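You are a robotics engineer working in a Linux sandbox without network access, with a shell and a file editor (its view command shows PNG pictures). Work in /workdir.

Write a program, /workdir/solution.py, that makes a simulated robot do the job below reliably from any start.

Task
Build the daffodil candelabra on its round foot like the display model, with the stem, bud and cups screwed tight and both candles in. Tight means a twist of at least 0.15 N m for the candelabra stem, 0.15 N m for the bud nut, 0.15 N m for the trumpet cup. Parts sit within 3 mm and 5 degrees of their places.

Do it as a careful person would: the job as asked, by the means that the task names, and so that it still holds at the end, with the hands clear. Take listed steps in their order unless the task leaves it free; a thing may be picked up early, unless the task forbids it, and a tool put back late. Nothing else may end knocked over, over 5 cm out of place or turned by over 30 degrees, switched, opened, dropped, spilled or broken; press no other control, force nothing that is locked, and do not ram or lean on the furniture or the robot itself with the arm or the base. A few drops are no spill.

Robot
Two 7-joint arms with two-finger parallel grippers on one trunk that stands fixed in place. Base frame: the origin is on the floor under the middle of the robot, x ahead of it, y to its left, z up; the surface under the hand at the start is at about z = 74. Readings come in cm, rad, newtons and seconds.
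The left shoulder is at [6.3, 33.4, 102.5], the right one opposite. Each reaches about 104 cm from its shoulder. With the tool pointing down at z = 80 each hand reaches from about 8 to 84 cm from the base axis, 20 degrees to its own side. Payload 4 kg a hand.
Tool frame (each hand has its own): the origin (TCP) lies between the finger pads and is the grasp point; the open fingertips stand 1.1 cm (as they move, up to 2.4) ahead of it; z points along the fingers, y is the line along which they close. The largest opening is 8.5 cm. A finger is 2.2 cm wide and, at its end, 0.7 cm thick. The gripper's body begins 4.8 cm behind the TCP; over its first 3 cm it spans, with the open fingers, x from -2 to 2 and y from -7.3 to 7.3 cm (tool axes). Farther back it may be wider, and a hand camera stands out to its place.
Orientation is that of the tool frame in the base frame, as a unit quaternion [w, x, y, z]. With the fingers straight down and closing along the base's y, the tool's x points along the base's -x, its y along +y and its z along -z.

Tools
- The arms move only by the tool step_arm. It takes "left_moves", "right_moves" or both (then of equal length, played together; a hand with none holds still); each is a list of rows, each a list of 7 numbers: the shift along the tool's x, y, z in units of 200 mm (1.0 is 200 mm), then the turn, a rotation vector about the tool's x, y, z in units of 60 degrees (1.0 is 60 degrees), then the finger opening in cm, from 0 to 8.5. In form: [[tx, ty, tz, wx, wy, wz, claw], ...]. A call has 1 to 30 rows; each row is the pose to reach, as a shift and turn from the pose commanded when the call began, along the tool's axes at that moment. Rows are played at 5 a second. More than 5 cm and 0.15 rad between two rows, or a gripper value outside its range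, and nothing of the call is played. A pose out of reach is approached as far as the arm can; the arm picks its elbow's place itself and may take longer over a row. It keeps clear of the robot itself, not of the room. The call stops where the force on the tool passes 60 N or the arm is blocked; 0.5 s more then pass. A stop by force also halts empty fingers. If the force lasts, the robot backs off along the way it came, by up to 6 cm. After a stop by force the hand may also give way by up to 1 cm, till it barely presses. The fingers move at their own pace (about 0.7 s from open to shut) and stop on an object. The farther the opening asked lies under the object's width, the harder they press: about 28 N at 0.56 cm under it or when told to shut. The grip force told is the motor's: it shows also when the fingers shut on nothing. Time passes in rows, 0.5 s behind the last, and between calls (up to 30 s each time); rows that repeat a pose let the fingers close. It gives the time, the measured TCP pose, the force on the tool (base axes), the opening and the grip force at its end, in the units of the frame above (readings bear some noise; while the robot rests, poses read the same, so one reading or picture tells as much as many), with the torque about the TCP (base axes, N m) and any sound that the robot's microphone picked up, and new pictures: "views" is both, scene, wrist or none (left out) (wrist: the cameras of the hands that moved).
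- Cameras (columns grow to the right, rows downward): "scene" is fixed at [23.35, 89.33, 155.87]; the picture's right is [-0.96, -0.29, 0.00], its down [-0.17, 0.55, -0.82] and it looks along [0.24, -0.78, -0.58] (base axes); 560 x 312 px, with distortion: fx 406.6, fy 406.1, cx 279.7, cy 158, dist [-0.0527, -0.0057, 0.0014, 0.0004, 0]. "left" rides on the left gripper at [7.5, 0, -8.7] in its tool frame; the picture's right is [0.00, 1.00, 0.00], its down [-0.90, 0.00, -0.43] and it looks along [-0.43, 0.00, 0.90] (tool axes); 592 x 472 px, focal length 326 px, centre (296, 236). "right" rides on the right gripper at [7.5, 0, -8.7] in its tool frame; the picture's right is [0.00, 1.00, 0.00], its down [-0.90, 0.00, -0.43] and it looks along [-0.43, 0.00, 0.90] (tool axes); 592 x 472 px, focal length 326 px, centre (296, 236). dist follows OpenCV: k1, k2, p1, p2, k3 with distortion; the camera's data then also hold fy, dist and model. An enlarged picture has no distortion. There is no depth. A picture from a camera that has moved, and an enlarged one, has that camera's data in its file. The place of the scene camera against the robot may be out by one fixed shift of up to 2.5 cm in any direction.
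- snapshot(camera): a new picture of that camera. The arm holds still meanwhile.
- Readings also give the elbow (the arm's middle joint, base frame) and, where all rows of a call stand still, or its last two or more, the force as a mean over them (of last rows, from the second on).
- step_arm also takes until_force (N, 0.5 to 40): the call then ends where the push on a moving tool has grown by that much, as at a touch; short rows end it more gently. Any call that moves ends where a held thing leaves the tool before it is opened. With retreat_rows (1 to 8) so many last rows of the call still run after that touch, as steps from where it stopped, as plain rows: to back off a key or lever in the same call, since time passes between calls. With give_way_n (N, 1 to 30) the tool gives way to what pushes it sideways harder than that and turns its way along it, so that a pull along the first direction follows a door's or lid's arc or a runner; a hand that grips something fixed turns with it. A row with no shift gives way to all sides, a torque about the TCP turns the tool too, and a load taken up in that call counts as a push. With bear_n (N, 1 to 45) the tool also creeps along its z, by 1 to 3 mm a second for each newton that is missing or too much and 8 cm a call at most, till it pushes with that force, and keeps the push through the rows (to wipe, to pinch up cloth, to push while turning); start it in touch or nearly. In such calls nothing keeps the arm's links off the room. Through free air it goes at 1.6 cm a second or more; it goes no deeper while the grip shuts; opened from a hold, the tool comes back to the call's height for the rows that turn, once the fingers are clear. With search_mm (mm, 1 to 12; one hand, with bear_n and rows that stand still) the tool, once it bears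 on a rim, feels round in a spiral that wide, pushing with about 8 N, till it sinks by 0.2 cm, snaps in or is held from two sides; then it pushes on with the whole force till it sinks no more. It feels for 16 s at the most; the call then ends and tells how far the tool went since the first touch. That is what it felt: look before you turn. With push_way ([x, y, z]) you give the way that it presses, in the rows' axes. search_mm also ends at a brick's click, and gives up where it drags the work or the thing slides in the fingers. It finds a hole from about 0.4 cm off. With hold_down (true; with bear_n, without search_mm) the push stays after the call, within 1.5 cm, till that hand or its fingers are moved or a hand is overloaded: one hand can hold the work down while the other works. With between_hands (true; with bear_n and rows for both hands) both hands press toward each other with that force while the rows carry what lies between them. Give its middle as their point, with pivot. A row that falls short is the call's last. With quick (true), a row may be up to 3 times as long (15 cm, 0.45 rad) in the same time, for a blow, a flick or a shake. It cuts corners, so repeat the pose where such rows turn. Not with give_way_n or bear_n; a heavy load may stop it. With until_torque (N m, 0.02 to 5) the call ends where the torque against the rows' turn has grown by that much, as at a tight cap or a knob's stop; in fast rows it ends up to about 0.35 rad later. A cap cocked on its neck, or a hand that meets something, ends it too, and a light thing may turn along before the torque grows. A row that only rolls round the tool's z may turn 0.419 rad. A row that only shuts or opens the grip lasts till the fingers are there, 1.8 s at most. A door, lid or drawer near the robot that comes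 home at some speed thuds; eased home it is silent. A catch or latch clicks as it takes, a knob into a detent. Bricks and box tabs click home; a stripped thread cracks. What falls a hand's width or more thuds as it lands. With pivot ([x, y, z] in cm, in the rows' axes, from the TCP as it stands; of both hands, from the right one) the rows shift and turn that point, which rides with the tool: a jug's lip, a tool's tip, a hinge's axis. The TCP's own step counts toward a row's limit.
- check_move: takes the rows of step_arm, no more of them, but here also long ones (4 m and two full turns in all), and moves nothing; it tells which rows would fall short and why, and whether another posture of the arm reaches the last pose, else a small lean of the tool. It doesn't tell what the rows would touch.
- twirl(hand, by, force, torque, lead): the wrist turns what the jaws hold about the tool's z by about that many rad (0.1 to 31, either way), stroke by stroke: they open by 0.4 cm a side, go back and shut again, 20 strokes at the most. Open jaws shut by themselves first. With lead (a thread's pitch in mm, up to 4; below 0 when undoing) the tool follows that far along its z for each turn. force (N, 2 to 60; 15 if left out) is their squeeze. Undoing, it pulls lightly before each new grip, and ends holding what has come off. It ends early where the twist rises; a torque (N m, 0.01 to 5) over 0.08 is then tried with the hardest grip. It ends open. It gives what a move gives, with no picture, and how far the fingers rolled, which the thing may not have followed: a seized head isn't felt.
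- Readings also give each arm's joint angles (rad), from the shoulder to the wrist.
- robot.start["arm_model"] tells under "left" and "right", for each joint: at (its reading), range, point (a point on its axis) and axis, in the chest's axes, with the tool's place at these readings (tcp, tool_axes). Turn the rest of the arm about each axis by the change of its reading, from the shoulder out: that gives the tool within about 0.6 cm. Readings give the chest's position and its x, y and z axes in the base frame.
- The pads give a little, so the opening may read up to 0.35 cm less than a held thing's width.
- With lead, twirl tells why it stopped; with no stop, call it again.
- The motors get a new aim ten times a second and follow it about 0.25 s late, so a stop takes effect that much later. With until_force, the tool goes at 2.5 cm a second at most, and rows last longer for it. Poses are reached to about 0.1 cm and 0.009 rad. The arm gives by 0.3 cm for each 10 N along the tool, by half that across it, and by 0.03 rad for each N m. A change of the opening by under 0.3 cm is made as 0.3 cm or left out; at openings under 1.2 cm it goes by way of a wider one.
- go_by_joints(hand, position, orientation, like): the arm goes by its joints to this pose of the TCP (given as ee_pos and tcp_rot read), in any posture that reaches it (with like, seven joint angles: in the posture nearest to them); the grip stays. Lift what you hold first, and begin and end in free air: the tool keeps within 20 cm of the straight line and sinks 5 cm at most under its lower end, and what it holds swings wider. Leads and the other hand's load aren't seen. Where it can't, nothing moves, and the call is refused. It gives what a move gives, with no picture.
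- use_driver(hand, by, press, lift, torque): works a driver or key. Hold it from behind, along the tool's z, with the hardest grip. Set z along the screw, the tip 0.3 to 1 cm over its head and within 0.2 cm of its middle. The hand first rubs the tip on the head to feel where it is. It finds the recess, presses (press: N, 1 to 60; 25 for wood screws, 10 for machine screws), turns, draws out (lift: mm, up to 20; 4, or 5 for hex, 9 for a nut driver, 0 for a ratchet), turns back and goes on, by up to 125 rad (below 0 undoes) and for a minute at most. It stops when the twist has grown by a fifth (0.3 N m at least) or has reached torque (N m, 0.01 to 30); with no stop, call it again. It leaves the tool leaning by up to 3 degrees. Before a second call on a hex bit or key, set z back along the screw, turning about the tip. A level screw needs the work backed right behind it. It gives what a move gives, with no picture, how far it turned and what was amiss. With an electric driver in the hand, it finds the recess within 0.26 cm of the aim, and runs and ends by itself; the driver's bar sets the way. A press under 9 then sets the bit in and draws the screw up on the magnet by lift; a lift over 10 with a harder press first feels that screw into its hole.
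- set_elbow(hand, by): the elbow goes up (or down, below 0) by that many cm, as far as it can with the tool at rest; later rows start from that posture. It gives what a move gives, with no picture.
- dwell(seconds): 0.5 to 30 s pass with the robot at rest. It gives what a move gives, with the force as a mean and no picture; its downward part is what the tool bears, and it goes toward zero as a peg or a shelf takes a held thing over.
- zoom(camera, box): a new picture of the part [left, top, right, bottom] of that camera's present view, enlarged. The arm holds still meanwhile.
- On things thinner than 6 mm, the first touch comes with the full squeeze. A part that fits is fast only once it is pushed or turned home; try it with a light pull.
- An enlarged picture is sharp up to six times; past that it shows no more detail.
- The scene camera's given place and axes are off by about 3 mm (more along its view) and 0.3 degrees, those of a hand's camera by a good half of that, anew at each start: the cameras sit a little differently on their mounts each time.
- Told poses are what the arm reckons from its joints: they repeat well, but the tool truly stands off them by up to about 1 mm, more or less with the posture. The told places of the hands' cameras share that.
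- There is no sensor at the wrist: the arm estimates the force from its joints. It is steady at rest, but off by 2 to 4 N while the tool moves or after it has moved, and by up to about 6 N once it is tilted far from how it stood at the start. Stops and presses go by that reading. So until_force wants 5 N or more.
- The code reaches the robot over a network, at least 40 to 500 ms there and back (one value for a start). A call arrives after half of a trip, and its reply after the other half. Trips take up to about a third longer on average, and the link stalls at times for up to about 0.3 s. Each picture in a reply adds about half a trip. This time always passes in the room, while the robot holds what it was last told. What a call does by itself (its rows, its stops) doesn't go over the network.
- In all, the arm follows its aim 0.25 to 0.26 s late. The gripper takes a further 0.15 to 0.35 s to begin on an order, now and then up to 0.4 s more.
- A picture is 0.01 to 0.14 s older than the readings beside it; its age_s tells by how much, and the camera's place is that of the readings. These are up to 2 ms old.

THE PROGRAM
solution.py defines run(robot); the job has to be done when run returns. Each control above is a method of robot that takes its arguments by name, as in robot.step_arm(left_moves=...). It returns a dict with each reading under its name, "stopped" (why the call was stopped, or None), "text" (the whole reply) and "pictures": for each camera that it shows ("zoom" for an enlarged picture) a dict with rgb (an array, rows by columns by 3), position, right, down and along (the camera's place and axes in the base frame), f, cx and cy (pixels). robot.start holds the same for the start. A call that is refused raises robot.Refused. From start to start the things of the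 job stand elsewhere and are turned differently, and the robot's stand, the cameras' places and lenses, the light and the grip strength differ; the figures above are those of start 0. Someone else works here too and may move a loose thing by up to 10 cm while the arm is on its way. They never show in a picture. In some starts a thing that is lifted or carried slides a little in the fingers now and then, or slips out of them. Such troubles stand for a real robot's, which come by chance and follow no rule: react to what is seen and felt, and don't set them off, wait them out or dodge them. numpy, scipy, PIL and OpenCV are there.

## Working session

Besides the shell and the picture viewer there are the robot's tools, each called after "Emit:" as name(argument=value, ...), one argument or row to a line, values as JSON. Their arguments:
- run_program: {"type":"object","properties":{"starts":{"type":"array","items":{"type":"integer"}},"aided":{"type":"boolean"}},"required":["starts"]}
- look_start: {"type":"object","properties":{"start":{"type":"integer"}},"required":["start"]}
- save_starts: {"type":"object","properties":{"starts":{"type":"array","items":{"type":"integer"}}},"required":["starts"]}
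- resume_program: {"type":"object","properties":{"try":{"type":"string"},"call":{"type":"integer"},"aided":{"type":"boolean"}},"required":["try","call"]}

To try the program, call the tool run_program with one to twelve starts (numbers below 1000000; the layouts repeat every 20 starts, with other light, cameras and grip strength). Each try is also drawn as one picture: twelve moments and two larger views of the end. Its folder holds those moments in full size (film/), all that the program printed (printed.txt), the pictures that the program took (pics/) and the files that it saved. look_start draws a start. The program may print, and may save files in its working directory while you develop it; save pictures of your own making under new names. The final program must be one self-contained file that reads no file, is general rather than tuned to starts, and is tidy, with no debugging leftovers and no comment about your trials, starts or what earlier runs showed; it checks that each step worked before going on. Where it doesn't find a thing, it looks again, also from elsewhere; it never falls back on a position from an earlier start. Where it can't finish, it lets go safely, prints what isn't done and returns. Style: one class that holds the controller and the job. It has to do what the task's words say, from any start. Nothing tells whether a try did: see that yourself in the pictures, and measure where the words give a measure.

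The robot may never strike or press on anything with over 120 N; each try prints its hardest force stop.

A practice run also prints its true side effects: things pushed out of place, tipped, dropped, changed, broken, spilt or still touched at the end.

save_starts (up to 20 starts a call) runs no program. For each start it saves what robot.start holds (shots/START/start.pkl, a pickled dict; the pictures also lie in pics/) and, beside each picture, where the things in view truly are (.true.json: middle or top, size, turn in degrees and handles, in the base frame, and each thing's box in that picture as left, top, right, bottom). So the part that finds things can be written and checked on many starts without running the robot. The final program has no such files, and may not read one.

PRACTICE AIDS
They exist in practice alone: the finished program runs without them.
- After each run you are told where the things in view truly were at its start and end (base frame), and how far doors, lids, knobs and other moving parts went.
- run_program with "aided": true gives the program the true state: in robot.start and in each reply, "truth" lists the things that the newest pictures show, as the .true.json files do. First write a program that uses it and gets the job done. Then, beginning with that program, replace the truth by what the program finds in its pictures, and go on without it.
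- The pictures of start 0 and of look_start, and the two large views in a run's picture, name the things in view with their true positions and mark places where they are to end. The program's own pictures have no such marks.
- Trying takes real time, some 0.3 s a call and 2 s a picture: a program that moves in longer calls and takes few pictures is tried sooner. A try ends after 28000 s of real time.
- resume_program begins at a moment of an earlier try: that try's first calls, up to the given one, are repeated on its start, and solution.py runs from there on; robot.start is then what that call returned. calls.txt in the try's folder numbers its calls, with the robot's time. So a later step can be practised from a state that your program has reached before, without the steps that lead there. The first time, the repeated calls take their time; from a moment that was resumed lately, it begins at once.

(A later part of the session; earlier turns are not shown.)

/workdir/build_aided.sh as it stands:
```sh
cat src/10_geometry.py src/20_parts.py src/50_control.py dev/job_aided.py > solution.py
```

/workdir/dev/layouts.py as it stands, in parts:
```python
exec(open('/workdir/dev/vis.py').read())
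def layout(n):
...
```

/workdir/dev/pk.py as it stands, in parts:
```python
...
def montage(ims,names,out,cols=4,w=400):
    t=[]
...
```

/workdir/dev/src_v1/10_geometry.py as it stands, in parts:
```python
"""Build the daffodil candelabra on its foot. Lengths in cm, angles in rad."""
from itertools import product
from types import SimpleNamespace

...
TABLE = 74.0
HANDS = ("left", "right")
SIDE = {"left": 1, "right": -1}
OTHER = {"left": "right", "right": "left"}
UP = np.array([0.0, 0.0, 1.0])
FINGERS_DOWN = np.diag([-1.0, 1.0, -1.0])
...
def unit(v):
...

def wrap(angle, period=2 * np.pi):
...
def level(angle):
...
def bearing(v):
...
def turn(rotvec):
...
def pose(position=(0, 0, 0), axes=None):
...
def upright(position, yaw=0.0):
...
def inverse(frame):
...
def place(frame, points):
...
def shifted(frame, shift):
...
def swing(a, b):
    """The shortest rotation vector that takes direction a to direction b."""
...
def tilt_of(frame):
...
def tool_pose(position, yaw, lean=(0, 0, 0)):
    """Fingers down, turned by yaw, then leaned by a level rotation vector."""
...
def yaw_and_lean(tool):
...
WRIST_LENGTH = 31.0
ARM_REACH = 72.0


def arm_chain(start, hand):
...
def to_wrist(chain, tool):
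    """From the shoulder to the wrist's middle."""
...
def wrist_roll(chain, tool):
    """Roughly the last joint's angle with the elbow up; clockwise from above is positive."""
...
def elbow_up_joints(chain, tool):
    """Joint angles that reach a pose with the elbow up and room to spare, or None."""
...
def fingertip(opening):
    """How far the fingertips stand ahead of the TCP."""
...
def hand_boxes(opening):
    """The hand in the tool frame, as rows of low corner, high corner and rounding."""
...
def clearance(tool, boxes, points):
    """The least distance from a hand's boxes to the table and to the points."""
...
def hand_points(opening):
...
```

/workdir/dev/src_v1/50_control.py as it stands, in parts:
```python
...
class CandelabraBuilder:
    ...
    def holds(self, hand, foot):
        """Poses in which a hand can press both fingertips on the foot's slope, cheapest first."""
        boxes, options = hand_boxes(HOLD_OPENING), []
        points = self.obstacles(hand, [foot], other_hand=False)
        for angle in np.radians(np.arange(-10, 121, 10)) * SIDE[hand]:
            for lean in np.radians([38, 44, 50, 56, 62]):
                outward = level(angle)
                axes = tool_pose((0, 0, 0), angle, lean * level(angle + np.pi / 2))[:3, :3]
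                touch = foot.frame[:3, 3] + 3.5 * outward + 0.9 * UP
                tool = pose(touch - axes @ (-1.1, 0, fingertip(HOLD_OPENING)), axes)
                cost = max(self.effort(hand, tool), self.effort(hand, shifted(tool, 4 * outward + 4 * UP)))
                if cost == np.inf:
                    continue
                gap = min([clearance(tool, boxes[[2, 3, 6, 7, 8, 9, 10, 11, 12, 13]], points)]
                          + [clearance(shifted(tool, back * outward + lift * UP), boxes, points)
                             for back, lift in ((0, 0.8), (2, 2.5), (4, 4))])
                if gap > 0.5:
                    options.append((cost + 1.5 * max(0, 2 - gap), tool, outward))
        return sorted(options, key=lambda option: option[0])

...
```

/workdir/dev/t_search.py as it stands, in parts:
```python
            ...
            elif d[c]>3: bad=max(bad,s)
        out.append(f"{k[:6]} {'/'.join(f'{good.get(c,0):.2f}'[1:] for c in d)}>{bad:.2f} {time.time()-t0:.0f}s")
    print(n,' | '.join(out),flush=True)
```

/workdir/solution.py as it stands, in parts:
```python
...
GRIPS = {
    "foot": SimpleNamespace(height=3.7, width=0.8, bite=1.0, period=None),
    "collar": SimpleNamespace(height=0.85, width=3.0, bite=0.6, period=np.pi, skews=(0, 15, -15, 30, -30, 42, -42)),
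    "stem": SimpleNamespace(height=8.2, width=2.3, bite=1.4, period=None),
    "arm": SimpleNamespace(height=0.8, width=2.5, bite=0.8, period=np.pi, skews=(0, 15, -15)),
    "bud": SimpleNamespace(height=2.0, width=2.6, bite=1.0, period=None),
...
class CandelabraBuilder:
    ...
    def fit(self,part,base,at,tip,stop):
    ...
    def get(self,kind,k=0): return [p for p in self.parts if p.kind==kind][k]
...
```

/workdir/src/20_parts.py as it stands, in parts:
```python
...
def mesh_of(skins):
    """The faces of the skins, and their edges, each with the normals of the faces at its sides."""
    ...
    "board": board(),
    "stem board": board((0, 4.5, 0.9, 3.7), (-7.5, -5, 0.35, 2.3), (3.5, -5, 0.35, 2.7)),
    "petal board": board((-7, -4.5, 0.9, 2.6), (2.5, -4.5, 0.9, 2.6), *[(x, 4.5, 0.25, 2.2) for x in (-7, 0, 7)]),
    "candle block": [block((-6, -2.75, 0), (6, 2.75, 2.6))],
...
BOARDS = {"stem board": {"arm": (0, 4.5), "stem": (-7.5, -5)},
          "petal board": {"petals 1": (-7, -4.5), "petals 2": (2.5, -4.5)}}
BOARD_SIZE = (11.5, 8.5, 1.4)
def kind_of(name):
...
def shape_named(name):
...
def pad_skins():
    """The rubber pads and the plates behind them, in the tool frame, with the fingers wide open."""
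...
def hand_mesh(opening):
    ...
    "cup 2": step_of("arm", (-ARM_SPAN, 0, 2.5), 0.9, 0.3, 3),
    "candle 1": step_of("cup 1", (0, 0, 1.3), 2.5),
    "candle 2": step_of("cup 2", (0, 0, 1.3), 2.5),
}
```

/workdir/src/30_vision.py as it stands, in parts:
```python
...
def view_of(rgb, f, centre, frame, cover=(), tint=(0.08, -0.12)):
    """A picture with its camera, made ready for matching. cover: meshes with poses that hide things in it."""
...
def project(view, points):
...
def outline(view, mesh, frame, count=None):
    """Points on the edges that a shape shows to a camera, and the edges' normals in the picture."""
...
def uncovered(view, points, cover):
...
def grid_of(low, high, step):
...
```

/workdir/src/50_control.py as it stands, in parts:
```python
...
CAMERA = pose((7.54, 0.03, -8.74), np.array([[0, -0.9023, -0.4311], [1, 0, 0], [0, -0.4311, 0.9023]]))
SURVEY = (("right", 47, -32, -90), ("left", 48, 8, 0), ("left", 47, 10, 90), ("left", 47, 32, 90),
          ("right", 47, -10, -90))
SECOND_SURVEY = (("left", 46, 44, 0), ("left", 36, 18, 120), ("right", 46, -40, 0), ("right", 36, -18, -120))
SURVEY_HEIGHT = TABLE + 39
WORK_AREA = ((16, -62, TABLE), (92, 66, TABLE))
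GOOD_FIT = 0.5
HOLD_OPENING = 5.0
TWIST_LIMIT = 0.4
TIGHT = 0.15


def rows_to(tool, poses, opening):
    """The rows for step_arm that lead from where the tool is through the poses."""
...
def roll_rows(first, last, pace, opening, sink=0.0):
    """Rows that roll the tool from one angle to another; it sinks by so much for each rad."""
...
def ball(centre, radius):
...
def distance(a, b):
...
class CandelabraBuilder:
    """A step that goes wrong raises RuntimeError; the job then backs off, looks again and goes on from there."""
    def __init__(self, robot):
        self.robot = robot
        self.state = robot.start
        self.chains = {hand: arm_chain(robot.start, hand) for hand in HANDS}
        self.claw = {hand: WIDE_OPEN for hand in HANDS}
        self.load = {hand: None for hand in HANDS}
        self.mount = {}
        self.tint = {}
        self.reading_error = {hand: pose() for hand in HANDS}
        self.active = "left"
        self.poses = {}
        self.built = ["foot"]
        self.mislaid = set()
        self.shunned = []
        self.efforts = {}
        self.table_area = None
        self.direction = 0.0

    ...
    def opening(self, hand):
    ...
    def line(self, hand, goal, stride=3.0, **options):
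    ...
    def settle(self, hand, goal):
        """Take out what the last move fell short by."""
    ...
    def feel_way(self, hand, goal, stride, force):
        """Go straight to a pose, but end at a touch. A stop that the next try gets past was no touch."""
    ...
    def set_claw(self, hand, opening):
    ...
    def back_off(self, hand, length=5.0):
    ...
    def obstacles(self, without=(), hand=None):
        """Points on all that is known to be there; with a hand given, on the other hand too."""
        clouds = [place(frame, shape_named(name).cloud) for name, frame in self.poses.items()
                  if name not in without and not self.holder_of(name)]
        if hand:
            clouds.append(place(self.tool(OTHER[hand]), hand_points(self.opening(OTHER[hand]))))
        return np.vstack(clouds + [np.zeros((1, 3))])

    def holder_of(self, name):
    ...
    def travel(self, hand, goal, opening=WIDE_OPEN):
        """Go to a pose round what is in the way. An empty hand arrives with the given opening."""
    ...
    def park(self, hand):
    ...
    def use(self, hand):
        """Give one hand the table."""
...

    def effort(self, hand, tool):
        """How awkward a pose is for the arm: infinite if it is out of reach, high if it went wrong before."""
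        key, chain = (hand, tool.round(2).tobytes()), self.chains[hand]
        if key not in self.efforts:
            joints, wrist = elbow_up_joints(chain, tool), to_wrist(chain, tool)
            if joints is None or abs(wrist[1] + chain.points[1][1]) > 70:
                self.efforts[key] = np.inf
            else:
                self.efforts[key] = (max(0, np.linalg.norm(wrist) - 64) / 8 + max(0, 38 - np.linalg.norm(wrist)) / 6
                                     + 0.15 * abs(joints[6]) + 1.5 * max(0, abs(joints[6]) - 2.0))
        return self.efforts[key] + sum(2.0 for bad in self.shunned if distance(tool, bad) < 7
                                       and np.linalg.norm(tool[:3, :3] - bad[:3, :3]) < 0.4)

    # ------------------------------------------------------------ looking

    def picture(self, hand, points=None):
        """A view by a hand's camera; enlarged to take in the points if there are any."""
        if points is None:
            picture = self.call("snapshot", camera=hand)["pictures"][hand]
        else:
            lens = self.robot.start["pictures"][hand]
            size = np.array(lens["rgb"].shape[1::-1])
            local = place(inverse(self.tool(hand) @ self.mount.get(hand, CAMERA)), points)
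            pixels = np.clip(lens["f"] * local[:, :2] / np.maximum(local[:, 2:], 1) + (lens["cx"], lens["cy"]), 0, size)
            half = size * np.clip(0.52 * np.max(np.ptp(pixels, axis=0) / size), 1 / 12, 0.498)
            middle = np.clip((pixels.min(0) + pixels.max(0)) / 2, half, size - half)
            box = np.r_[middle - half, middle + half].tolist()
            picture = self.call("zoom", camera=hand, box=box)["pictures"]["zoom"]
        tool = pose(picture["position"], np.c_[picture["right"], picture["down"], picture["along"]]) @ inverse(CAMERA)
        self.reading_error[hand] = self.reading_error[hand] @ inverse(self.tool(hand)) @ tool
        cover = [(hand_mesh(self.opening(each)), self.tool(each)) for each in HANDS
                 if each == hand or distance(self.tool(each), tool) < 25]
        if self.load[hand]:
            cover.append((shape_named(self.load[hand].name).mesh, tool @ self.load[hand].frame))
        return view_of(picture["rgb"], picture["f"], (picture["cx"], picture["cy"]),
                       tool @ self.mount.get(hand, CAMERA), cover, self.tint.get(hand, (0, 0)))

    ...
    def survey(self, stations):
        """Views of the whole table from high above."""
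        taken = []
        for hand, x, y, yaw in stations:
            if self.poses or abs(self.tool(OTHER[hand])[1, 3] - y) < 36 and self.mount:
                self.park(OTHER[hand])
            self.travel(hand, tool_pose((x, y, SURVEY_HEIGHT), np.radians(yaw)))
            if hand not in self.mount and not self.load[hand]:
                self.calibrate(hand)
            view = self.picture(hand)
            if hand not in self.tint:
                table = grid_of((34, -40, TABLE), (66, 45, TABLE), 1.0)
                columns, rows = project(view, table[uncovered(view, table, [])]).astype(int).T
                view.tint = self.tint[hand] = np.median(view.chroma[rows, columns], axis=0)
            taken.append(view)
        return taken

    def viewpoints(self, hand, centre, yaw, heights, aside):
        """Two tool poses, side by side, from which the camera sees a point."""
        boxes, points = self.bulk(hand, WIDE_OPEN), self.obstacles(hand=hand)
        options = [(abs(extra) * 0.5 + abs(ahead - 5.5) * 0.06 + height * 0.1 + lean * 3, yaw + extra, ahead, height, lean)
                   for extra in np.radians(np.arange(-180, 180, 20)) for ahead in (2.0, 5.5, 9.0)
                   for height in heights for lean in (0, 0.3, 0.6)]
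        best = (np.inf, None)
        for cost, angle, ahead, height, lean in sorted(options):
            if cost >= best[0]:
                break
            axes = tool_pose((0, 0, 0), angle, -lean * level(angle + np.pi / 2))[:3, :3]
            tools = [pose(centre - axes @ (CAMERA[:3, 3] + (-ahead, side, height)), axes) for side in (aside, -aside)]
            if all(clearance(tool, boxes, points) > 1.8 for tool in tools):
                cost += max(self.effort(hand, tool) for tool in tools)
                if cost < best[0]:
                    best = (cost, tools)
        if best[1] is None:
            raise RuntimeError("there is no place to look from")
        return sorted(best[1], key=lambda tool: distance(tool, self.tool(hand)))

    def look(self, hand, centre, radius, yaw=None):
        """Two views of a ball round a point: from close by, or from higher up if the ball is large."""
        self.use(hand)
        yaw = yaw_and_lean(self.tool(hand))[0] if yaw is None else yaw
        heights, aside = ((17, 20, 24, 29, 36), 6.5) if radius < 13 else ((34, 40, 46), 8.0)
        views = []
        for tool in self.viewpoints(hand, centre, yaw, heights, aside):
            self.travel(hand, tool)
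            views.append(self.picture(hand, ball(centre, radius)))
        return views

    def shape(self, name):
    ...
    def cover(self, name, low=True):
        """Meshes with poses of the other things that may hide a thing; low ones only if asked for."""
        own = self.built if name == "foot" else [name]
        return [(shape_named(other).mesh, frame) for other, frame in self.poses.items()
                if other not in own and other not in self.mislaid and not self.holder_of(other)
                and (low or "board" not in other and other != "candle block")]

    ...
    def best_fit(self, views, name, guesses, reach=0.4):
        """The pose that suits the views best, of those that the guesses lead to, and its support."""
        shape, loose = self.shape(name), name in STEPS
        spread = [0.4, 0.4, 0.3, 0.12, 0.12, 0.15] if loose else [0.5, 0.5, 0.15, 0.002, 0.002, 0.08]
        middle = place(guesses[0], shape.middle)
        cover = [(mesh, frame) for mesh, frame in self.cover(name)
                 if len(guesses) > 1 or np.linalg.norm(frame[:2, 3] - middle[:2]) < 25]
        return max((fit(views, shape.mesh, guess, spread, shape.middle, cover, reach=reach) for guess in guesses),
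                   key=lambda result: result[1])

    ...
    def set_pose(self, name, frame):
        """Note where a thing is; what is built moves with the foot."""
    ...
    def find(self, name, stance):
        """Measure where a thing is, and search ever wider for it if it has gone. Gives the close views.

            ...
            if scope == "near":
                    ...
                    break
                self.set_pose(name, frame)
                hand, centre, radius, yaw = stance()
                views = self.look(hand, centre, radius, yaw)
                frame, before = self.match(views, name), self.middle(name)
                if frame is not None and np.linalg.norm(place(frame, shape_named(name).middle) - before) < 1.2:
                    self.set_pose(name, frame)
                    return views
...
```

```bash
cd /workdir && python - <<'EOF'
p='src/50_control.py'; s=open(p).read()
a=s.index('    def effort(self'); b=s.index('    # ------------------------------------------------------------ looking')
s=s[:a]+'''    def effort(self, hand, tool):
        """How awkward a pose is for the arm: infinite if it is too far off, high if it went wrong before."""
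        chain = self.chains[hand]
        wrist, roll = to_wrist(chain, tool), abs(wrist_roll(chain, tool))
        stretch = np.linalg.norm(wrist)
        if stretch > ARM_REACH or abs(wrist[1] + chain.points[1][1]) > 70:
            return np.inf
        mishaps = sum(distance(tool, bad) < 7 and np.linalg.norm(tool[:3, :3] - bad[:3, :3]) < 0.4
                      for bad in self.shunned)
        return (max(0, stretch - 64) / 8 + max(0, 38 - stretch) / 6 + 0.15 * roll + 1.5 * max(0, roll - 2.0)
                + max(0, -chain.side * tool[1, 3]) / 25 + 2 * mishaps)

    def reaches(self, hand, *tools):
        return all(elbow_up_joints(self.chains[hand], tool) is not None for tool in tools)

'''+s[b:]
s=s.replace("        self.efforts = {}\n","        self.turned = {}\n").replace("self.direction = 0.0","self.direction = None")
s=s.replace('''            if all(clearance(tool, boxes, points) > 1.8 for tool in tools):
                cost += max(self.effort(hand, tool) for tool in tools)
                if cost < best[0]:
                    best = (cost, tools)
''','''            cost += max(self.effort(hand, tool) for tool in tools)
            if (cost < best[0] and all(clearance(tool, boxes, points) > 1.8 for tool in tools)
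                    and self.reaches(hand, *tools)):
                best = (cost, tools)
''')
s=s.replace('''            if self.poses or abs(self.tool(OTHER[hand])[1, 3] - y) < 36 and self.mount:
''','''            if abs(self.tool(OTHER[hand])[1, 3] - y) < 30:
''')
s=s.replace('''SECOND_SURVEY = (("left", 46, 44, 0), ("left", 36, 18, 120), ("right", 46, -40, 0), ("right", 36, -18, -120))''',
'''SECOND_SURVEY = (("right", 46, -40, -45), ("right", 48, -8, 0), ("right", 38, -18, -130), ("left", 38, 18, 130),
                 ("left", 46, 42, 45))''')
s=s.replace("if name not in without and not self.holder_of(name)]","if name not in without and name not in self.mislaid and not self.holder_of(name)]")
s=s.replace('''        middle = place(guesses[0], shape.middle)
        cover = [(mesh, frame) for mesh, frame in self.cover(name)
                 if len(guesses) > 1 or np.linalg.norm(frame[:2, 3] - middle[:2]) < 25]
''','''        cover = [(mesh, frame) for mesh, frame in self.cover(name) if distance(frame, guesses[0]) < 30]
''')
s=s.replace('''            views.append(self.picture(hand, ball(centre, radius)))
        return views
''','''            views.append(self.picture(hand, ball(centre, radius)))
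        return views
''')
s=s.replace('''                    self.set_pose(name, frame)
                    return views
        self.mislaid.add(name)
''','''                    self.set_pose(name, frame)
                    return views
                if frame is None:
                    self.shunned.append(self.tool(hand))
        self.mislaid.add(name)
''')
s=s.replace("TIGHT = 0.15\n","TIGHT = 0.15\nARM_LEAD = np.radians(1.5)  # screwing turns the arm back against the leaves by a few degrees\nATTEMPTS = 14\n")
open(p,'w').write(s)
p='src/10_geometry.py'; s=open(p).read()
s=s.replace("from itertools import product\n","from contextlib import suppress\nfrom copy import copy\nfrom itertools import product\n")
open(p,'w').write(s)
EOF
cat > src/60_job.py <<'EOF'

    def take_stock(self):
        """Find the furniture of the job and all its parts, large things first."""
        names = ["riser", "board 1", "board 2", "candle block", "foot", "arm", "stem", "collar",
                 "petals 1", "petals 2", "candle 1", "candle 2", "cup 1", "cup 2", "bud"]
        views = []
        for stations in (SURVEY, SECOND_SURVEY):
            if any(name not in self.poses for name in names):
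                views += self.survey(stations)
            for name in names:
                frame = None if name in self.poses else self.spot(views, name, *WORK_AREA)
                if frame is not None:
                    self.poses.update(dict.fromkeys((name, "model") if name == "riser" else (name,), frame))
        for name in ("foot", *STEPS):
            if name not in self.poses:
                self.poses[name] = pose((45, 0, TABLE))
                self.mislaid.add(name)
        for slab, kind, yaw in product(("board 1", "board 2"), BOARDS, (0, np.pi)):
            if slab in self.poses and kind not in self.poses:
                frame = self.poses[slab] @ upright((0, 0, 0), yaw)
                parts = np.array([self.poses[name][:2, 3] for name in BOARDS[kind]])
                posts = place(frame, [(*post, 0) for post in BOARDS[kind].values()])[:, :2]
                if all(np.linalg.norm(parts - post, axis=1).min() < 2.5 for post in posts):
                    self.poses[kind] = frame
                    del self.poses[slab]
        self.table_area = cv2.convexHull(self.obstacles(["model"])[:-1, :2].astype(np.float32))

    def stud_point(self, views, name):
        """A part's seat, from the edges of its base near there."""
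        step = STEPS[name]
        cover = [(shape_named(other).mesh, self.poses[other]) for other in {*self.built, name} - {step.base}
                 if not self.holder_of(other)]
        frame, _ = fit(views, shape_named(step.base).mesh, self.poses[step.base], [0.15] * 3 + [0.004] * 3,
                       step.at + step.tip / 2 * UP, cover, near=3.5)
        return place(frame, step.at)

    def measure_load(self, hand, *also):
        """See how the part really sits in the fingers. Gives the view, which takes in the given points too."""
        load = self.load[hand]
        shape = shape_named(load.name)
        view = self.picture(hand, np.vstack([place(self.poses[load.name], shape.cloud[::5]),
                                             *[ball(point, 1.6) for point in also]]))
        bare, tool = copy(view), self.tool(hand)
        bare.cover = view.cover[:-1]
        slides = [(0, 0, 0)], list(product((-0.5, 0, 0.5), (0, 0.7), (-0.3, -0.15, 0, 0.15, 0.3)))
        for trials in slides:
            guesses = [tool @ pose((x, 0, z), turn([0, angle, 0])) @ load.frame for x, z, angle in trials]
            frame, support = max((fit([bare], shape.mesh, guess, [0.25, 0.04, 0.25, 0.02, 0.1, 0.05], load.point,
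                                      reach=0.4, axes=tool[:3, :3]) for guess in guesses),
                                 key=lambda result: result[1])
            if support > GOOD_FIT + 0.08:
                break
        if support > GOOD_FIT - 0.1:
            load.frame = inverse(tool) @ frame
            self.poses[load.name] = frame
        return view

    # ------------------------------------------------------------ planning

    def seat(self, name):
        """Where a part is to end. Leaves and petals line up with the arm, as on the model."""
        step = STEPS[name]
        yaw = bearing(self.poses["collar" if name == "arm" else step.base][:3, 0])
        return upright(place(self.poses[step.base], step.at),
                       {"collar": self.direction, "arm": yaw + ARM_LEAD}.get(name, yaw))

    def seats(self, name):
        """A part's seat, turned in all the ways that are as good."""
        period = np.pi / 9 if GRIPS[kind_of(name)][0].yaws is None else shape_named(name).period
        return [self.seat(name) @ upright((0, 0, 0), yaw) for yaw in np.arange(0, 2 * np.pi - 0.01, period)]

    def free_spots(self, name):
        """A few clear spots on the table, near a part and easy to reach."""
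        points, middle = self.obstacles([name])[::2, :2], self.middle(name)
        size = np.linalg.norm(shape_named(name).cloud[:, :2], axis=1).max()
        rated = []
        for spot in grid_of((30, -44, TABLE), (62, 44, TABLE), 2.0):
            room = np.linalg.norm(points - spot[:2], axis=1).min() - size
            if room > 1.5 and cv2.pointPolygonTest(self.table_area, tuple(map(float, spot[:2])), True) > size + 1:
                rated.append((np.linalg.norm(spot - middle) / 8 + abs(spot[0] - 46) / 10 - min(room, 7), spot))
        spots = []
        for _, spot in sorted(rated, key=lambda item: item[0]):
            if all(np.linalg.norm(spot - other) > 7 for other in spots):
                spots.append(spot)
        return spots[:5]

    def resting_places(self, name, tilt):
        """Poses on the table for a part at a tilt; if it lies, then with its top toward the robot."""
        frame, cloud = self.poses[name], shape_named(name).cloud
        axes = turn(unit(swing(frame[:3, 2], UP)) * (tilt_of(frame) - tilt)) @ frame[:3, :3]
        yaws = np.radians([140, 180, 220]) - bearing(axes[:, 2]) if tilt else np.radians(np.arange(0, 360, 30))
        return [pose(spot - np.min(cloud @ axes[2]) * UP, turn(yaw * UP) @ axes)
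                for spot, yaw in product(self.free_spots(name), yaws)]

    def grips(self, name):
        """Ways to grip a part from above: cost, the tool's pose in the part's frame, and the grip."""
        frame, options = self.poses[name], []
        leans = np.radians([0, 12, 24, 35, 45, 55, 65, 78, 90])
        for grip in GRIPS[kind_of(name)][:None if tilt_of(frame) > 0.6 else 1]:
            yaws = np.radians(grip.yaws) if grip.yaws else bearing(frame[2, :2]) + np.radians(np.arange(0, 360, 15))
            for yaw, skew, lean in product(yaws, np.radians(grip.skews), np.r_[leans, -leans[1:]]):
                axes = turn([0, grip.slope, 0]) @ turn((yaw + skew) * UP) @ FINGERS_DOWN @ turn([0, lean, 0])
                rise = frame[2, :3] @ axes
                if rise[2] > -0.45 or abs(rise[1]) > 0.45:
                    continue
                cost = grip.cost + 2 * abs(skew) + 3 * abs(lean) + 3 * (1 + rise[2]) + 3 * abs(rise[1])
                for extra, bite, aside in ((0, grip.bite, 0), (0.4, 0.6, 0.3), (0.8, 0.45, 0.45)):
                    offset = (aside * np.sign(rise[0]) * (abs(rise[0]) > 0.1), 0, bite - fingertip(grip.width))
                    options.append((cost + extra, pose(grip.point + axes @ offset, axes), grip))
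        return sorted(options, key=lambda option: option[0])

    def plan_pick(self, name, seats):
        """How a hand can take a part so that it can bring it to one of the seats; None if neither can."""
        frame, points = self.poses[name], self.obstacles([name])
        own, best = place(frame, shape_named(name).cloud), (np.inf, None)
        for cost, in_part, grip in self.grips(name):
            if cost >= best[0]:
                break
            tool = frame @ in_part
            if cost + min(self.effort(hand, tool) for hand in HANDS) >= best[0]:
                continue
            for play in (1.8, 1.0):
                boxes = hand_boxes(grip.width + play)
                gap = min(clearance(tool @ pose((0, 0, -back)), boxes, points) + 0.1 * back for back in (0, 2, 4.5))
                if gap > 0.5:
                    break
            gap = min(gap, clearance(tool, hand_boxes(grip.width), points))
            if gap < 0.12 or clearance(tool, boxes[BEHIND_FINGERS], own) < 0.3:
                continue
            for hand in HANDS:
                total = cost + self.effort(hand, tool) + 2 * max(0, 0.8 - gap)
                if total < best[0] and self.reaches(hand, tool, tool @ pose((0, 0, -4.5)), shifted(tool, 3.5 * UP)):
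                    total += self.plan_put(hand, inverse(in_part), grip.width, seats, points, best[0] - total)[0]
                    if total < best[0]:
                        best = (total, SimpleNamespace(hand=hand, tool=tool, grip=grip, opening=grip.width + play,
                                                       seats=seats))
        return best[1]

    def plan_put(self, hand, in_hand, width, seats, points, limit=np.inf):
        """The cost and the seat, of those given, that best suits a part which sits so in a hand."""
        boxes, best = hand_boxes(width + 1.2), (limit, None)
        tools = [seat @ inverse(in_hand) for seat in seats]
        costs = [max(self.effort(hand, tool), self.effort(hand, shifted(tool, 5.5 * UP))) for tool in tools]
        for k in np.argsort(costs):
            if costs[k] >= best[0]:
                break
            gap = min(clearance(tools[k] @ pose((0, 0, -back)), boxes, points) for back in (0, 4.5))
            cost = costs[k] + 0.7 * max(0, 2.0 - gap)
            if gap > 0.15 and cost < best[0] and self.reaches(hand, tools[k], shifted(tools[k], 5.5 * UP)):
                best = (cost, seats[k])
        return best if best[1] is not None else (np.inf, None)

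    def plan_fetch(self, name):
        """How to take a part: for its seat if that can be, else to set it down better on the table.

        The bud and the cups go onto their short threads only from an upright stand."""
        tilt = tilt_of(self.poses[name])
        if tilt < 0.35 or kind_of(name) not in ("bud", "cup"):
            plan = self.plan_pick(name, self.seats(name))
            if plan:
                plan.for_seat = True
                return plan
        for rest in sorted({rest for rest, _ in shape_named(name).rests if rest < 100}):
            if rest or kind_of(name) in ("bud", "cup", "collar", "petals"):
                plan = self.plan_pick(name, self.resting_places(name, np.radians(rest)))
                if plan:
                    plan.for_seat = False
                    return plan
        return None

    def holds(self, hand):
        """Poses in which a hand can press both fingertips on the foot's slope, cheapest first."""
        boxes, points, options = hand_boxes(HOLD_OPENING), self.obstacles(["foot"]), []
        for angle, lean in product(np.radians(np.arange(-10, 161, 10)) * SIDE[hand], np.radians([38, 44, 50, 56, 62])):
            outward = level(angle)
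            axes = tool_pose((0, 0, 0), angle, lean * level(angle + np.pi / 2))[:3, :3]
            touch = self.poses["foot"][:3, 3] + 3.5 * outward + 0.9 * UP
            tool = pose(touch - axes @ (-1.1, 0, fingertip(HOLD_OPENING)), axes)
            ready = shifted(tool, 4 * outward + 4 * UP)
            cost = max(self.effort(hand, tool), self.effort(hand, ready)) + max(0, abs(angle) - 1.9)
            gap = clearance(tool, boxes[BEHIND_FINGERS], points) if cost < np.inf else 0
            for way in (shifted(tool, 0.8 * UP), shifted(tool, 2 * outward + 2.5 * UP), ready):
                if gap > 0.5:
                    gap = min(gap, clearance(way, boxes, points))
            if gap > 0.5:
                options.append((cost + 1.5 * max(0, 2 - gap), tool, ready))
        return sorted(options, key=lambda option: option[0])

    def plan_screwing(self, name):
        """The cost and the plan for one hand to turn a part while the other holds the foot down."""
        grip, best = GRIPS[kind_of(name)][0], (np.inf, None)
        point = place(self.poses[name], grip.point) + (fingertip(grip.width) - grip.bite) * UP
        boxes, points = hand_boxes(grip.width + 1.6), self.obstacles([name])
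        rolls = np.radians(np.arange(-140, 141, 10))
        for hand in HANDS:
            facing = bearing(point - self.chains[hand].points[1]) + np.pi
            tools = [tool_pose(point, facing - roll) for roll in rolls]
            free = [clearance(tool, boxes, points) > 0.3 for tool in tools]
            if not self.reaches(hand, tool_pose(point + 4.5 * UP, facing)):
                continue
            for cost, hold, ready in self.holds(OTHER[hand]):
                if cost + 0.8 >= best[0]:
                    break
                if not self.reaches(OTHER[hand], hold, ready):
                    continue
                holder = place(hold, hand_points(HOLD_OPENING))
                holder = holder[holder[:, 2] > point[2] - 5]
                holder, run = np.vstack([holder, holder + UP]), 0
                for last, tool in enumerate(tools):
                    run = run + 1 if free[last] and clearance(tool, boxes, holder) > 1.4 else 0
                    if run > 4:
                        first = last + 1 - min(run, 16)
                        sweep = rolls[last] - rolls[first]
                        total = cost + 2 / sweep + max(self.effort(hand, tools[k]) for k in (first, last))
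                        if total < best[0]:
                            best = (total, SimpleNamespace(hand=hand, start=tools[first], sweep=sweep,
                                                           hold=hold, ready=ready))
        return best

    def plan_direction(self, foot):
        """The direction of the arm that leaves the hands most room to screw, with the foot there; or None."""
        best = (np.inf, None)
        for direction in np.radians(np.arange(0, 180, 15)):
            trial, cost = copy(self), 0
            trial.poses, trial.direction = {**self.poses, "foot": foot}, direction
            for name, step in STEPS.items():
                trial.poses[name] = trial.seat(name)
                if step.turns and cost < best[0]:
                    cost += trial.plan_screwing(name)[0]
            if cost < best[0]:
                best = (cost, direction)
        return best[1]

    # ------------------------------------------------------------ handling parts

    def close_look(self, name, hand, yaw=None):
        """The stance from which to measure a loose thing."""
        shape = shape_named(name)
        return hand, self.middle(name), min(np.linalg.norm(shape.cloud[0] - shape.middle) + 1.6, 9), yaw

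    def stance_to_fetch(self, name):
        plan = self.plan_fetch(name)
        if plan is None:
            return self.close_look(name, HANDS[int(self.middle(name)[1] < 0)])
        return self.close_look(name, plan.hand, yaw_and_lean(plan.tool)[0])

    def pick(self, name, plan):
        hand, grip = plan.hand, plan.grip
        self.use(hand)
        self.travel(hand, plan.tool @ pose((0, 0, -4.5)), plan.opening)
        view = self.picture(hand, place(self.poses[name], shape_named(name).cloud[::5]) + ball(0, 0.8)[:, None])
        frame, support = self.best_fit([view], name, [self.poses[name]])
        moved = np.linalg.norm(place(frame, grip.point) - place(self.poses[name], grip.point))
        if support < GOOD_FIT - 0.12 or moved > 0.6:
            self.shunned.append(plan.tool)
            raise RuntimeError("it is no longer where it was")
        self.feel_way(hand, plan.tool, 1.0, 10)
        if distance(self.tool(hand), plan.tool) < 0.5:
            self.set_claw(hand, 0)
        if abs(self.opening(hand) - grip.width) > 0.45:
            self.shunned.append(plan.tool)
            self.set_claw(hand, plan.opening)
            raise RuntimeError("the fingers missed it")
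        in_hand = inverse(self.tool(hand)) @ self.poses[name]
        self.load[hand] = SimpleNamespace(name=name, width=grip.width, point=grip.point,
                                          frame=shifted(in_hand, place(in_hand, grip.point) * (0, -1, 0)))
        self.line(hand, shifted(self.tool(hand), 3.5 * UP), 0.8)

    def choose_seat(self, hand, seats):
        load = self.load[hand]
        seat = self.plan_put(hand, load.frame, load.width, seats, self.obstacles())[1]
        if seat is None:
            raise RuntimeError("the hand can't bring it to its place")
        return seat

    def release(self, hand, frame):
        load, self.load[hand] = self.load[hand], None
        self.poses[load.name] = frame
        self.set_claw(hand, load.width + 1.2)
        self.back_off(hand)

    def set_down(self, hand, seats):
        """Put the load on the table in one of the poses."""
        load, seat = self.load[hand], self.choose_seat(hand, seats)
        self.travel(hand, shifted(seat, 2.0 * UP) @ inverse(load.frame))
        self.measure_load(hand)
        self.settle(hand, shifted(seat, 0.9 * UP) @ inverse(load.frame))
        self.feel_way(hand, shifted(seat, -0.2 * UP) @ inverse(load.frame), 0.12, 6)
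        self.release(hand, seat)

    def insert(self, hand):
        """Bring the load over its stud or cup, feel it in and let go."""
        load = self.load[hand]
        name, step = load.name, STEPS[load.name]
        views = self.find("foot", lambda: (hand, self.seat(name)[:3, 3] + step.tip / 2 * UP, 7, yaw_and_lean(
            self.choose_seat(hand, self.seats(name)) @ inverse(load.frame))[0]))
        seat = self.choose_seat(hand, self.seats(name))

        def over_seat(height):
            return shifted(seat, height * UP) @ inverse(load.frame)

        def entered():
            return self.poses[name][2, 3] - seat[2, 3] < max(step.tip - 0.3, step.drop + 0.3)

        self.travel(hand, over_seat(step.tip + 3.2))
        views.append(self.measure_load(hand, seat[:3, 3] + step.tip * UP))
        if self.best_fit(views[-1:], "foot", [self.poses["foot"]], 0.2)[1] < GOOD_FIT - 0.2:
            self.shunned.append(self.tool(hand))
            raise RuntimeError("the candelabra is no longer where it was")
        seat = pose(self.stud_point(views, name), seat[:3, :3])
        self.line(hand, over_seat(step.tip + 0.4), 0.8)
        self.measure_load(hand)
        self.settle(hand, over_seat(step.tip + 0.35))
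        self.feel_way(hand, over_seat(step.drop - 0.12), 0.12, 6)
        if not entered():
            self.step(hand, [[0] * 7] * 3, bear_n=8, search_mm=4, push_way=(-self.tool(hand)[2, :3]).tolist())
        if not entered():
            raise RuntimeError("it didn't go on")
        self.turned[name] = 0.0
        self.release(hand, shifted(seat, step.drop * UP))

    def near_seat(self, name):
        off = self.poses[name][:3, 3] - self.seat(name)[:3, 3]
        return (np.linalg.norm(off[:2]) < 0.6 and abs(off[2]) < STEPS[name].tip + 0.5 and not self.holder_of(name)
                and name not in self.mislaid and tilt_of(self.poses[name]) < 0.14)

    def bring(self, name):
        """Get a part onto its seat, or at least into a pose from which that can be done."""
        if not self.holder_of(name):
            self.find(name, lambda: self.stance_to_fetch(name))
            if STEPS[name].turns and self.near_seat(name):
                return
            plan = self.plan_fetch(name)
            if plan is None:
                raise RuntimeError("there is no way to grip it")
            self.pick(name, plan)
            if not plan.for_seat:
                self.set_down(plan.hand, plan.seats)
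                return
        self.insert(self.holder_of(name))

    def height_on_seat(self, name):
        """How high over its seat a part is seen to sit; None unless it sits straight and in line."""
        if not self.near_seat(name):
            return None
        shape, step, foot = shape_named(name), STEPS[name], self.poses["foot"]
        views = self.find("foot", lambda: (self.active, place(self.seat(name), shape.middle), 7, None))
        expected = self.poses["foot"] @ inverse(foot) @ self.poses[name]
        phases = (0, 1 / 3, 2 / 3) if step.turns and shape.period else (0,)
        self.poses[name], support = self.best_fit(
            views, name, [expected @ upright((0, 0, 0), phase * shape.period) for phase in phases])
        frame = self.poses[name]
        off = frame[:3, 3] - self.stud_point(views, name)
        lined_up = kind_of(name) in ("arm", "petals")
        skew = wrap(bearing(frame[:3, 0]) - bearing(self.seat(name)[:3, 0]), shape.period) if lined_up else 0
        if support < GOOD_FIT - 0.05 or np.linalg.norm(off[:2]) > 0.25 or max(tilt_of(frame), abs(skew)) > 0.07:
            self.shunned.append(self.tool(self.active))
            return None
        self.poses[name] = upright(self.seat(name)[:3, 3] + (off[2] > 0.2) * off[2] * UP, bearing(frame[:3, 0]))
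        return off[2]

    # ------------------------------------------------------------ screwing

    def hold_foot(self, hand, plan):
        self.travel(hand, plan.ready, HOLD_OPENING)
        self.line(hand, shifted(plan.hold, 0.7 * UP), 1.5)
        self.step(hand, [[0] * 6 + [HOLD_OPENING]] * 8, bear_n=25, hold_down=True,
                  push_way=(-self.tool(hand)[2, :3]).tolist())
        if distance(self.tool(hand), plan.hold) > 1.0 or self.state[hand + "_force"][2] < 12:
            self.shunned.append(plan.hold)
            raise RuntimeError("the other hand didn't get hold of the foot")

    def centre_on(self, name, plan):
        """Look at the part between the open fingers from both ends of the stroke. Gives the pose to turn it from."""
        hand, grip, views = plan.hand, GRIPS[kind_of(name)][0], []
        for angle in (plan.sweep, -plan.sweep):
            self.step(hand, roll_rows(0, angle, 0.4, self.claw[hand]))
            views.append(self.picture(hand, ball(place(self.poses[name], grip.point), 3.2)))
        frame, support = fit(views, shape_named(name).mesh, self.poses[name], [0.2, 0.2, 0.15, 0.01, 0.01, 0.1],
                             grip.point, reach=0.4)
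        shift = place(frame, grip.point) - place(self.poses[name], grip.point)
        return shifted(plan.start, shift * (support > GOOD_FIT - 0.1))

    def guarded_stroke(self, hand, width, sweep, lead):
        """Turn slowly till the fingers slip or the twist is at its limit. Gives the angle and the twist."""
        self.set_claw(hand, 0)
        if abs(self.opening(hand) - width) > 0.45:
            raise RuntimeError("it is not between the fingers")
        before = yaw_and_lean(self.tool(hand))[0]
        stopped = self.step(hand, roll_rows(0, sweep, 0.1, 0, lead), until_torque=TWIST_LIMIT)
        if stopped:
            self.step(hand, roll_rows(0, 0.1, 0.06, 0))
        angle = wrap(before - yaw_and_lean(self.tool(hand))[0] - 1) + 1
        twist = self.state[hand + "_torque"][2]
        self.set_claw(hand, width + 0.9)
        twist -= self.state[hand + "_torque"][2]
        self.step(hand, roll_rows(0, -angle, 0.4, width + 0.9))
        return angle, TWIST_LIMIT if stopped else twist

    def screw(self, name):
        """Run a part down its thread and tighten it. True if it was felt to be tight."""
        plan, step, width = self.plan_screwing(name)[1], STEPS[name], GRIPS[kind_of(name)][0].width
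        if plan is None:
            raise RuntimeError("there is no room to turn it and hold the foot")
        hand, holder, thread = plan.hand, OTHER[plan.hand], 2 * np.pi * step.turns
        self.use(hand)
        self.travel(hand, shifted(plan.start, 4.5 * UP), width + 1.6)
        self.feel_way(hand, plan.start, 1.0, 10)
        if distance(self.tool(hand), plan.start) > 0.6:
            raise RuntimeError("the fingers didn't get round it")
        self.hold_foot(holder, plan)
        start, lead, first = self.centre_on(name, plan), step.drop / thread, self.turned.get(name, thread)
        self.settle(hand, start)
        turned, twists, tight = first, [], False
        while not tight and turned < max(thread, first) + 5 * np.pi and len(twists) < 24:
            if turned < thread - 4:
                angle = min(plan.sweep, thread - 3 - turned)
                rows = [[0] * 7] + roll_rows(0, angle, 0.4, 0, lead)
                self.step(hand, rows + [rows[-1][:6] + [width + 0.9]] + roll_rows(angle, 0, 0.4, width + 0.9, lead))
                self.claw[hand] = width + 0.9
            else:
                angle, twist = self.guarded_stroke(hand, width, plan.sweep, lead * (turned < thread))
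                twists.append(twist)
            self.turned[name] = turned = turned + angle
            centred = shifted(start, -lead * (min(turned, thread) - min(first, thread)) * UP)
            if distance(self.tool(hand), centred) > 0.12:
                self.line(hand, centred)
            tight = len(twists) > 2 and (min(twists[-2:]) >= TWIST_LIMIT
                                         or turned > thread + 6 and np.median(twists[-3:]) >= TIGHT)
        self.poses[name] = pose(self.seat(name)[:3, 3], self.poses[name][:3, :3])
        self.line(holder, shifted(self.tool(holder), 1.0 * UP), 1.0)
        self.line(holder, plan.ready, 1.5)
        self.park(holder)
        self.back_off(hand)
        return tight

    # ------------------------------------------------------------ the job

    def prepare_foot(self):
        """Choose the way the arm will point; if the foot stands too cramped for any, move it first."""
        self.find("foot", lambda: self.close_look("foot", HANDS[int(self.middle("foot")[1] < 0)]))
        self.direction = self.plan_direction(self.poses["foot"])
        if self.direction is None:
            spot = next((spot for spot in self.free_spots("foot") if self.plan_direction(pose(spot)) is not None), None)
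            seats = [upright(spot, yaw) for yaw in np.radians(np.arange(0, 360, 30))] if spot is not None else []
            plan = self.plan_pick("foot", seats)
            if plan is None:
                raise LookupError("there is no room to build")
            self.pick("foot", plan)
            self.set_down(plan.hand, seats)

    def install(self, name):
        """Work at a part till it is seen on its seat, and felt tight if it is screwed."""
        tight, trouble = not STEPS[name].turns, "it doesn't sit right"
        for _ in range(ATTEMPTS):
            try:
                if self.direction is None:
                    self.prepare_foot()
                    continue
                height = self.height_on_seat(name)
                if height is not None and height < 0.2 and tight:
                    self.built.append(name)
                    return
                if height is not None and STEPS[name].turns:
                    tight = self.screw(name)
                else:
                    self.bring(name)
            except RuntimeError as mishap:
                trouble = str(mishap)
                print(f"{name}: {trouble}")
                self.draw_back()
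        raise LookupError(f"{name}: {trouble}")

    def draw_back(self):
        """Get both hands out of touch; a load stays held."""
        for hand in HANDS:
            with suppress(RuntimeError):
                if self.load[hand]:
                    self.line(hand, shifted(self.tool(hand), 3.5 * UP), 0.8)
                elif self.tool(hand)[2, 3] < TABLE + 29:
                    self.set_claw(hand, max(self.claw[hand], self.opening(hand) + 1.2))
                    self.back_off(hand)

    def let_go(self):
        """Set down what is still held and take the hands away."""
        for hand in HANDS:
            if self.load[hand]:
                name = self.load[hand].name
                with suppress(RuntimeError):
                    self.set_down(hand, self.resting_places(name, 0) + self.resting_places(name, np.pi / 2))
            with suppress(RuntimeError):
                if self.load[hand]:
                    self.feel_way(hand, shifted(self.tool(hand), (TABLE - self.tool(hand)[2, 3]) * UP), 0.5, 8)
                    self.release(hand, self.poses[self.load[hand].name])
                self.park(hand)

    def build(self):
        try:
            self.take_stock()
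            for name in STEPS:
                self.install(name)
            for name in ("candle 1", "candle 2"):
                self.built.remove(name)
                self.install(name)
        except (RuntimeError, LookupError) as trouble:
            print(f"Stopped: {trouble}")
        self.let_go()
        missing = [name for name in STEPS if name not in self.built]
        print("Not done: " + ", ".join(missing) if missing else "The candelabra is built.")


def run(robot):
    CandelabraBuilder(robot).build()
EOF
python - <<'EOF'
p='/workdir/src/10_geometry.py'; s=open(p).read()
s=s.replace('''ARM_REACH = 72.0
''','''ARM_REACH = 72.0
BEHIND_FINGERS = [2, 3, 6, 7, 8, 9, 10, 11, 12, 13]  # rows of hand_boxes
''').rstrip()+"\n"
open(p,'w').write(s)
p='/workdir/src/50_control.py'; s=open(p).read()
s=s.replace("local = place(inverse(self.tool(hand) @ self.mount.get(hand, CAMERA)), points)","local = place(inverse(self.tool(hand) @ self.mount.get(hand, CAMERA)), np.reshape(points, (-1, 3)))")
open(p,'w').write(s)
EOF
cat > build.sh <<'EOF'
cd /workdir; cat src/*.py > dev/final.py; if [ "$1" = final ]; then cp dev/final.py solution.py; else cat dev/final.py dev/logger.py $1 > solution.py; fi
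EOF
cat src/*.py > dev/final.py; python -c "import sys; sys.path.insert(0,'dev'); import final"; wc -l dev/final.py; awk 'length>120{print FILENAME": "FNR}' src/*.py
```

```text
1587 dev/final.py
src/50_control.py: 315
src/50_control.py: 424
```

```bash
cd /workdir && cat > dev/vis.py <<'EOF'
import sys,glob,os,pickle,time; sys.path.insert(0,'/workdir/dev')
import numpy as np, cv2, pk
np.set_printoptions(precision=3,suppress=True,linewidth=160)
for f in sorted(glob.glob('/workdir/src/*.py'))[:3]: exec(open(f).read())
exec(''.join(open(f).read() for f in sorted(glob.glob('/workdir/src/*.py'))[3:]))
def V(p,mount=None):
    d=pk.load(p); v=view_of(d.rgb,d.f,d.centre,d.tool@(CAMERA if mount is None else mount),[(hand_mesh(d.opening),d.tool)]); v.d=d; return v
def draw(v,items,scale=2,cover=()):
    im=cv2.resize(v.rgb,None,fx=scale,fy=scale,interpolation=cv2.INTER_CUBIC)
    for mesh,frame in items:
        p,n=outline(v,mesh,frame); p=p[uncovered(v,p,cover)]
        for u in (project(v,p)+.5)*scale-.5: cv2.circle(im,(int(round(u[0]*4)),int(round(u[1]*4))),4,(0,0,255),-1,cv2.LINE_AA,2)
    return im
def show(ims,cols=2,w=None,names=None): pk.montage(ims,names or ['']*len(ims),'/workdir/view/m.png',cols,w or ims[0].shape[1])
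NAMES={'candelabra foot':'foot','leaf collar':'collar','candelabra stem':'stem','candelabra arm':'arm','bud nut':'bud','petal ring':'petals','trumpet cup':'cup','lilac candle':'candle'}
_m={}; C0=shifted(CAMERA,(0,0,.13))
def mounts(run):
    if run not in _m:
        fs=sorted(glob.glob(run+'/*finger.pkl')); out={}
        for k in(0,2):
            vs=[V(f) for f in fs[k:k+2]]
            for v in vs: v.cover=[]; v.frame=C0
            F,s=fit(vs,mesh_of(pad_skins()),pose(),[.3,.3,.3,.003,.003,.003],reach=.5)
            out[vs[0].d.hand]=inverse(F)@C0
        _m[run]=out
    return _m[run]
def VM(p):
    d=pk.load(p); return V(p,mounts(os.path.dirname(p))[d.hand])
HC={'foot':2.35,'collar':2.1,'stem':5.4,'arm':0.85,'bud':2.1,'petals':.4,'cup':1.9,'candle':5}
def pairs(tag,kind,runs='00[78]*'):
    out=[]
    for r in sorted(glob.glob('/workdir/runs/'+runs)):
        fs=sorted(glob.glob(f'{r}/v*_{tag}_{kind}.pkl')); fs=[f for f in fs if pk.load(f).aim is not None]
        for a,b in zip(fs,fs[1:]):
            if int(os.path.basename(b)[1:4])-int(os.path.basename(a)[1:4])==1: out.append((a,b))
    return out
def surveyviews(r):
    vs=[VM(f) for f in sorted(glob.glob(r+'/*survey.pkl'))]
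    for v in vs:
        g=grid_of((34,-40,74),(66,45,74),1.); p=project(v,g); p=p[uncovered(v,g,[])].astype(int); v.tint=np.median(v.chroma[p[:,1],p[:,0]],0)
    return vs
def builder(n=0): return CandelabraBuilder(SimpleNamespace(start=pickle.load(open(f'/workdir/shots/{n%20}/start.pkl','rb')),Refused=KeyError))
def layout(n):
    r=glob.glob(f'/workdir/runs/0[01][09]_start{n}')[0]; T={}
    for f in sorted(glob.glob(r+'/*survey.pkl')):
        for t in pk.load(f).truth:
            k=NAMES.get(t['name']) or {'display riser':'riser','finished display model':'riser','candle block':'candle block'}.get(t['name']) or ('stem board' if t['size'][2]>4 else 'petal board')
            T.setdefault(k,{})[tuple(np.round(t['centre'][:2]))]=t
    return r,{k:list(v.values()) for k,v in T.items()}
EOF
cat > dev/t_stock.py <<'EOF'
exec(open('/workdir/dev/vis.py').read())
_bf=CandelabraBuilder.best_fit
for n in map(int,sys.argv[1:]):
    r,T=layout(n); b=builder(n); vs=surveyviews(r); L=[vs,[]]; b.survey=lambda st:L.pop(0); t0=time.time()
    M={}; _d=distinct
    def spot(views,name,lo,hi,M=M):
        global distinct
        S=[];P=[]
        def dd(f,s,c): o=_d(f,s,c); S.extend(x[0] for x in o); return o
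        distinct=dd; b.best_fit=lambda *a:(P.append(_bf(b,*a)),P[-1])[1]
        f=CandelabraBuilder.spot(b,views,name,lo,hi); distinct=_d
        k=kind_of(name); tr=T.get(k,[]) if k!='board' else T['stem board']+T['petal board']; good=bad=0
        for s,(fr,su) in zip(S,P):
            c=place(fr,(0,0,HC.get(k,0))); d=min([np.linalg.norm(c[:2]-t['centre'][:2]) for t in tr]+[99])
            if d<1.5: good=max(good,s+su)
            elif d>3: bad=max(bad,s+su)
        c=None if f is None else place(f,(0,0,HC.get(k,0)))
        e=9 if f is None else min([np.linalg.norm((c-t['centre'])[:3 if k in HC else 2]) for t in tr]+[99])
        M[name]=(good,bad,e); return f
    b.spot=spot; b.take_stock()
    print(n,f'{time.time()-t0:.0f}s',' '.join(f"{k[:3]}{g:.2f}/{bd:.2f}"+(f'(E{e:.1f})' if e>.4 else '') for k,(g,bd,e) in M.items()).replace('0.','.'),[k for k in b.poses if k.startswith('board')],b.mislaid or '',flush=True)
    pickle.dump((b.poses,b.table_area,b.mislaid),open(f'/workdir/dev/stock{n-20}.pkl','wb'))
EOF
export OMP_NUM_THREADS=1; (timeout 570 python dev/t_stock.py 20 21 22 23 24 > /tmp/a.txt 2>&1 &); timeout 570 python dev/t_stock.py 30 31 32 38 39 > /tmp/b.txt 2>&1; sleep 5; cat /tmp/a.txt /tmp/b.txt
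```

```text
20 152s ris1.53/1.22 boa1.93/1.10 boa1.82/1.10 can1.64/1.17 foo1.69/.00 arm1.41/.67 ste1.47/1.04 col1.15/1.00 pet1.38/.70 pet1.33/.70 can1.49/.00 can1.29/.82 cup1.40/.00 cup1.34/.00 bud1.30/.00 [] 
21 137s ris1.37/1.07 boa1.75/1.10 boa1.71/1.10 can1.31/.57 foo1.73/.00 arm1.21/.64 ste1.31/1.20 col1.60/.00 pet1.35/.00(E1.3) pet1.25/.67 can1.30/.00 can1.32/.00 cup1.44/.00 cup1.34/.00 bud1.22/.00 [] 
22 104s ris1.57/1.11 boa1.81/1.09 boa1.80/1.09 can1.45/.96 foo1.58/.00 arm1.21/.71 ste1.48/.97 col1.67/.00 pet1.36/.00 pet1.34/.80 can1.34/.58 can1.00/.71(E.8) cup1.50/.00 cup1.25/.00 bud1.13/.00 [] 
23 101s ris1.59/1.07 boa1.84/1.15 boa1.80/1.15 can1.53/1.26 foo1.71/.00 arm1.27/.75 ste1.41/1.30 col1.66/.00 pet1.42/.00 pet1.38/.60 can1.46/.00 can1.37/.37 cup1.43/.00 cup1.41/.00 bud1.39/.00 [] 
30 144s ris1.23/.95 boa1.66/1.07 boa1.61/.00 can1.38/1.02 foo1.31/.00 arm1.13/.64 ste1.10/1.18(E57.4) col1.43/.00 pet1.33/.00 pet1.26/.59 can1.25/1.27(E5.7) can1.26/.00 cup1.16/.00 cup1.15/.64 bud1.13/.00 ['board 1'] 
31 151s ris1.42/1.18 boa1.76/.00 boa1.70/.00 can1.55/1.09 foo1.68/.00 arm1.25/.73 ste1.50/.90 col1.48/.00 pet1.43/.00 pet1.27/.64 can1.35/.00 can1.35/.00 cup1.37/.00 cup1.27/.00 bud1.19/.00 [] 
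32 117s ris1.29/1.21 boa1.72/1.03 boa1.60/1.03 can1.51/1.03 foo1.42/.00 arm1.23/.73 ste1.32/1.21 col1.41/.00 pet1.40/.00 pet1.37/.66 can1.34/.00 can1.26/.79(E.8) cup1.36/.00 cup1.33/.00 bud1.23/.00 [] 
38 104s ris1.48/1.28 boa1.80/1.09 boa1.76/1.10 can.00/1.55(E99.0) foo1.59/.00 arm1.21/.74 ste1.28/.84 col1.62/.00 pet1.36/.00 pet1.22/.60 can1.35/.74 can1.32/.00 cup1.52/.00 cup1.41/.00 bud1.37/.00 [] 
```

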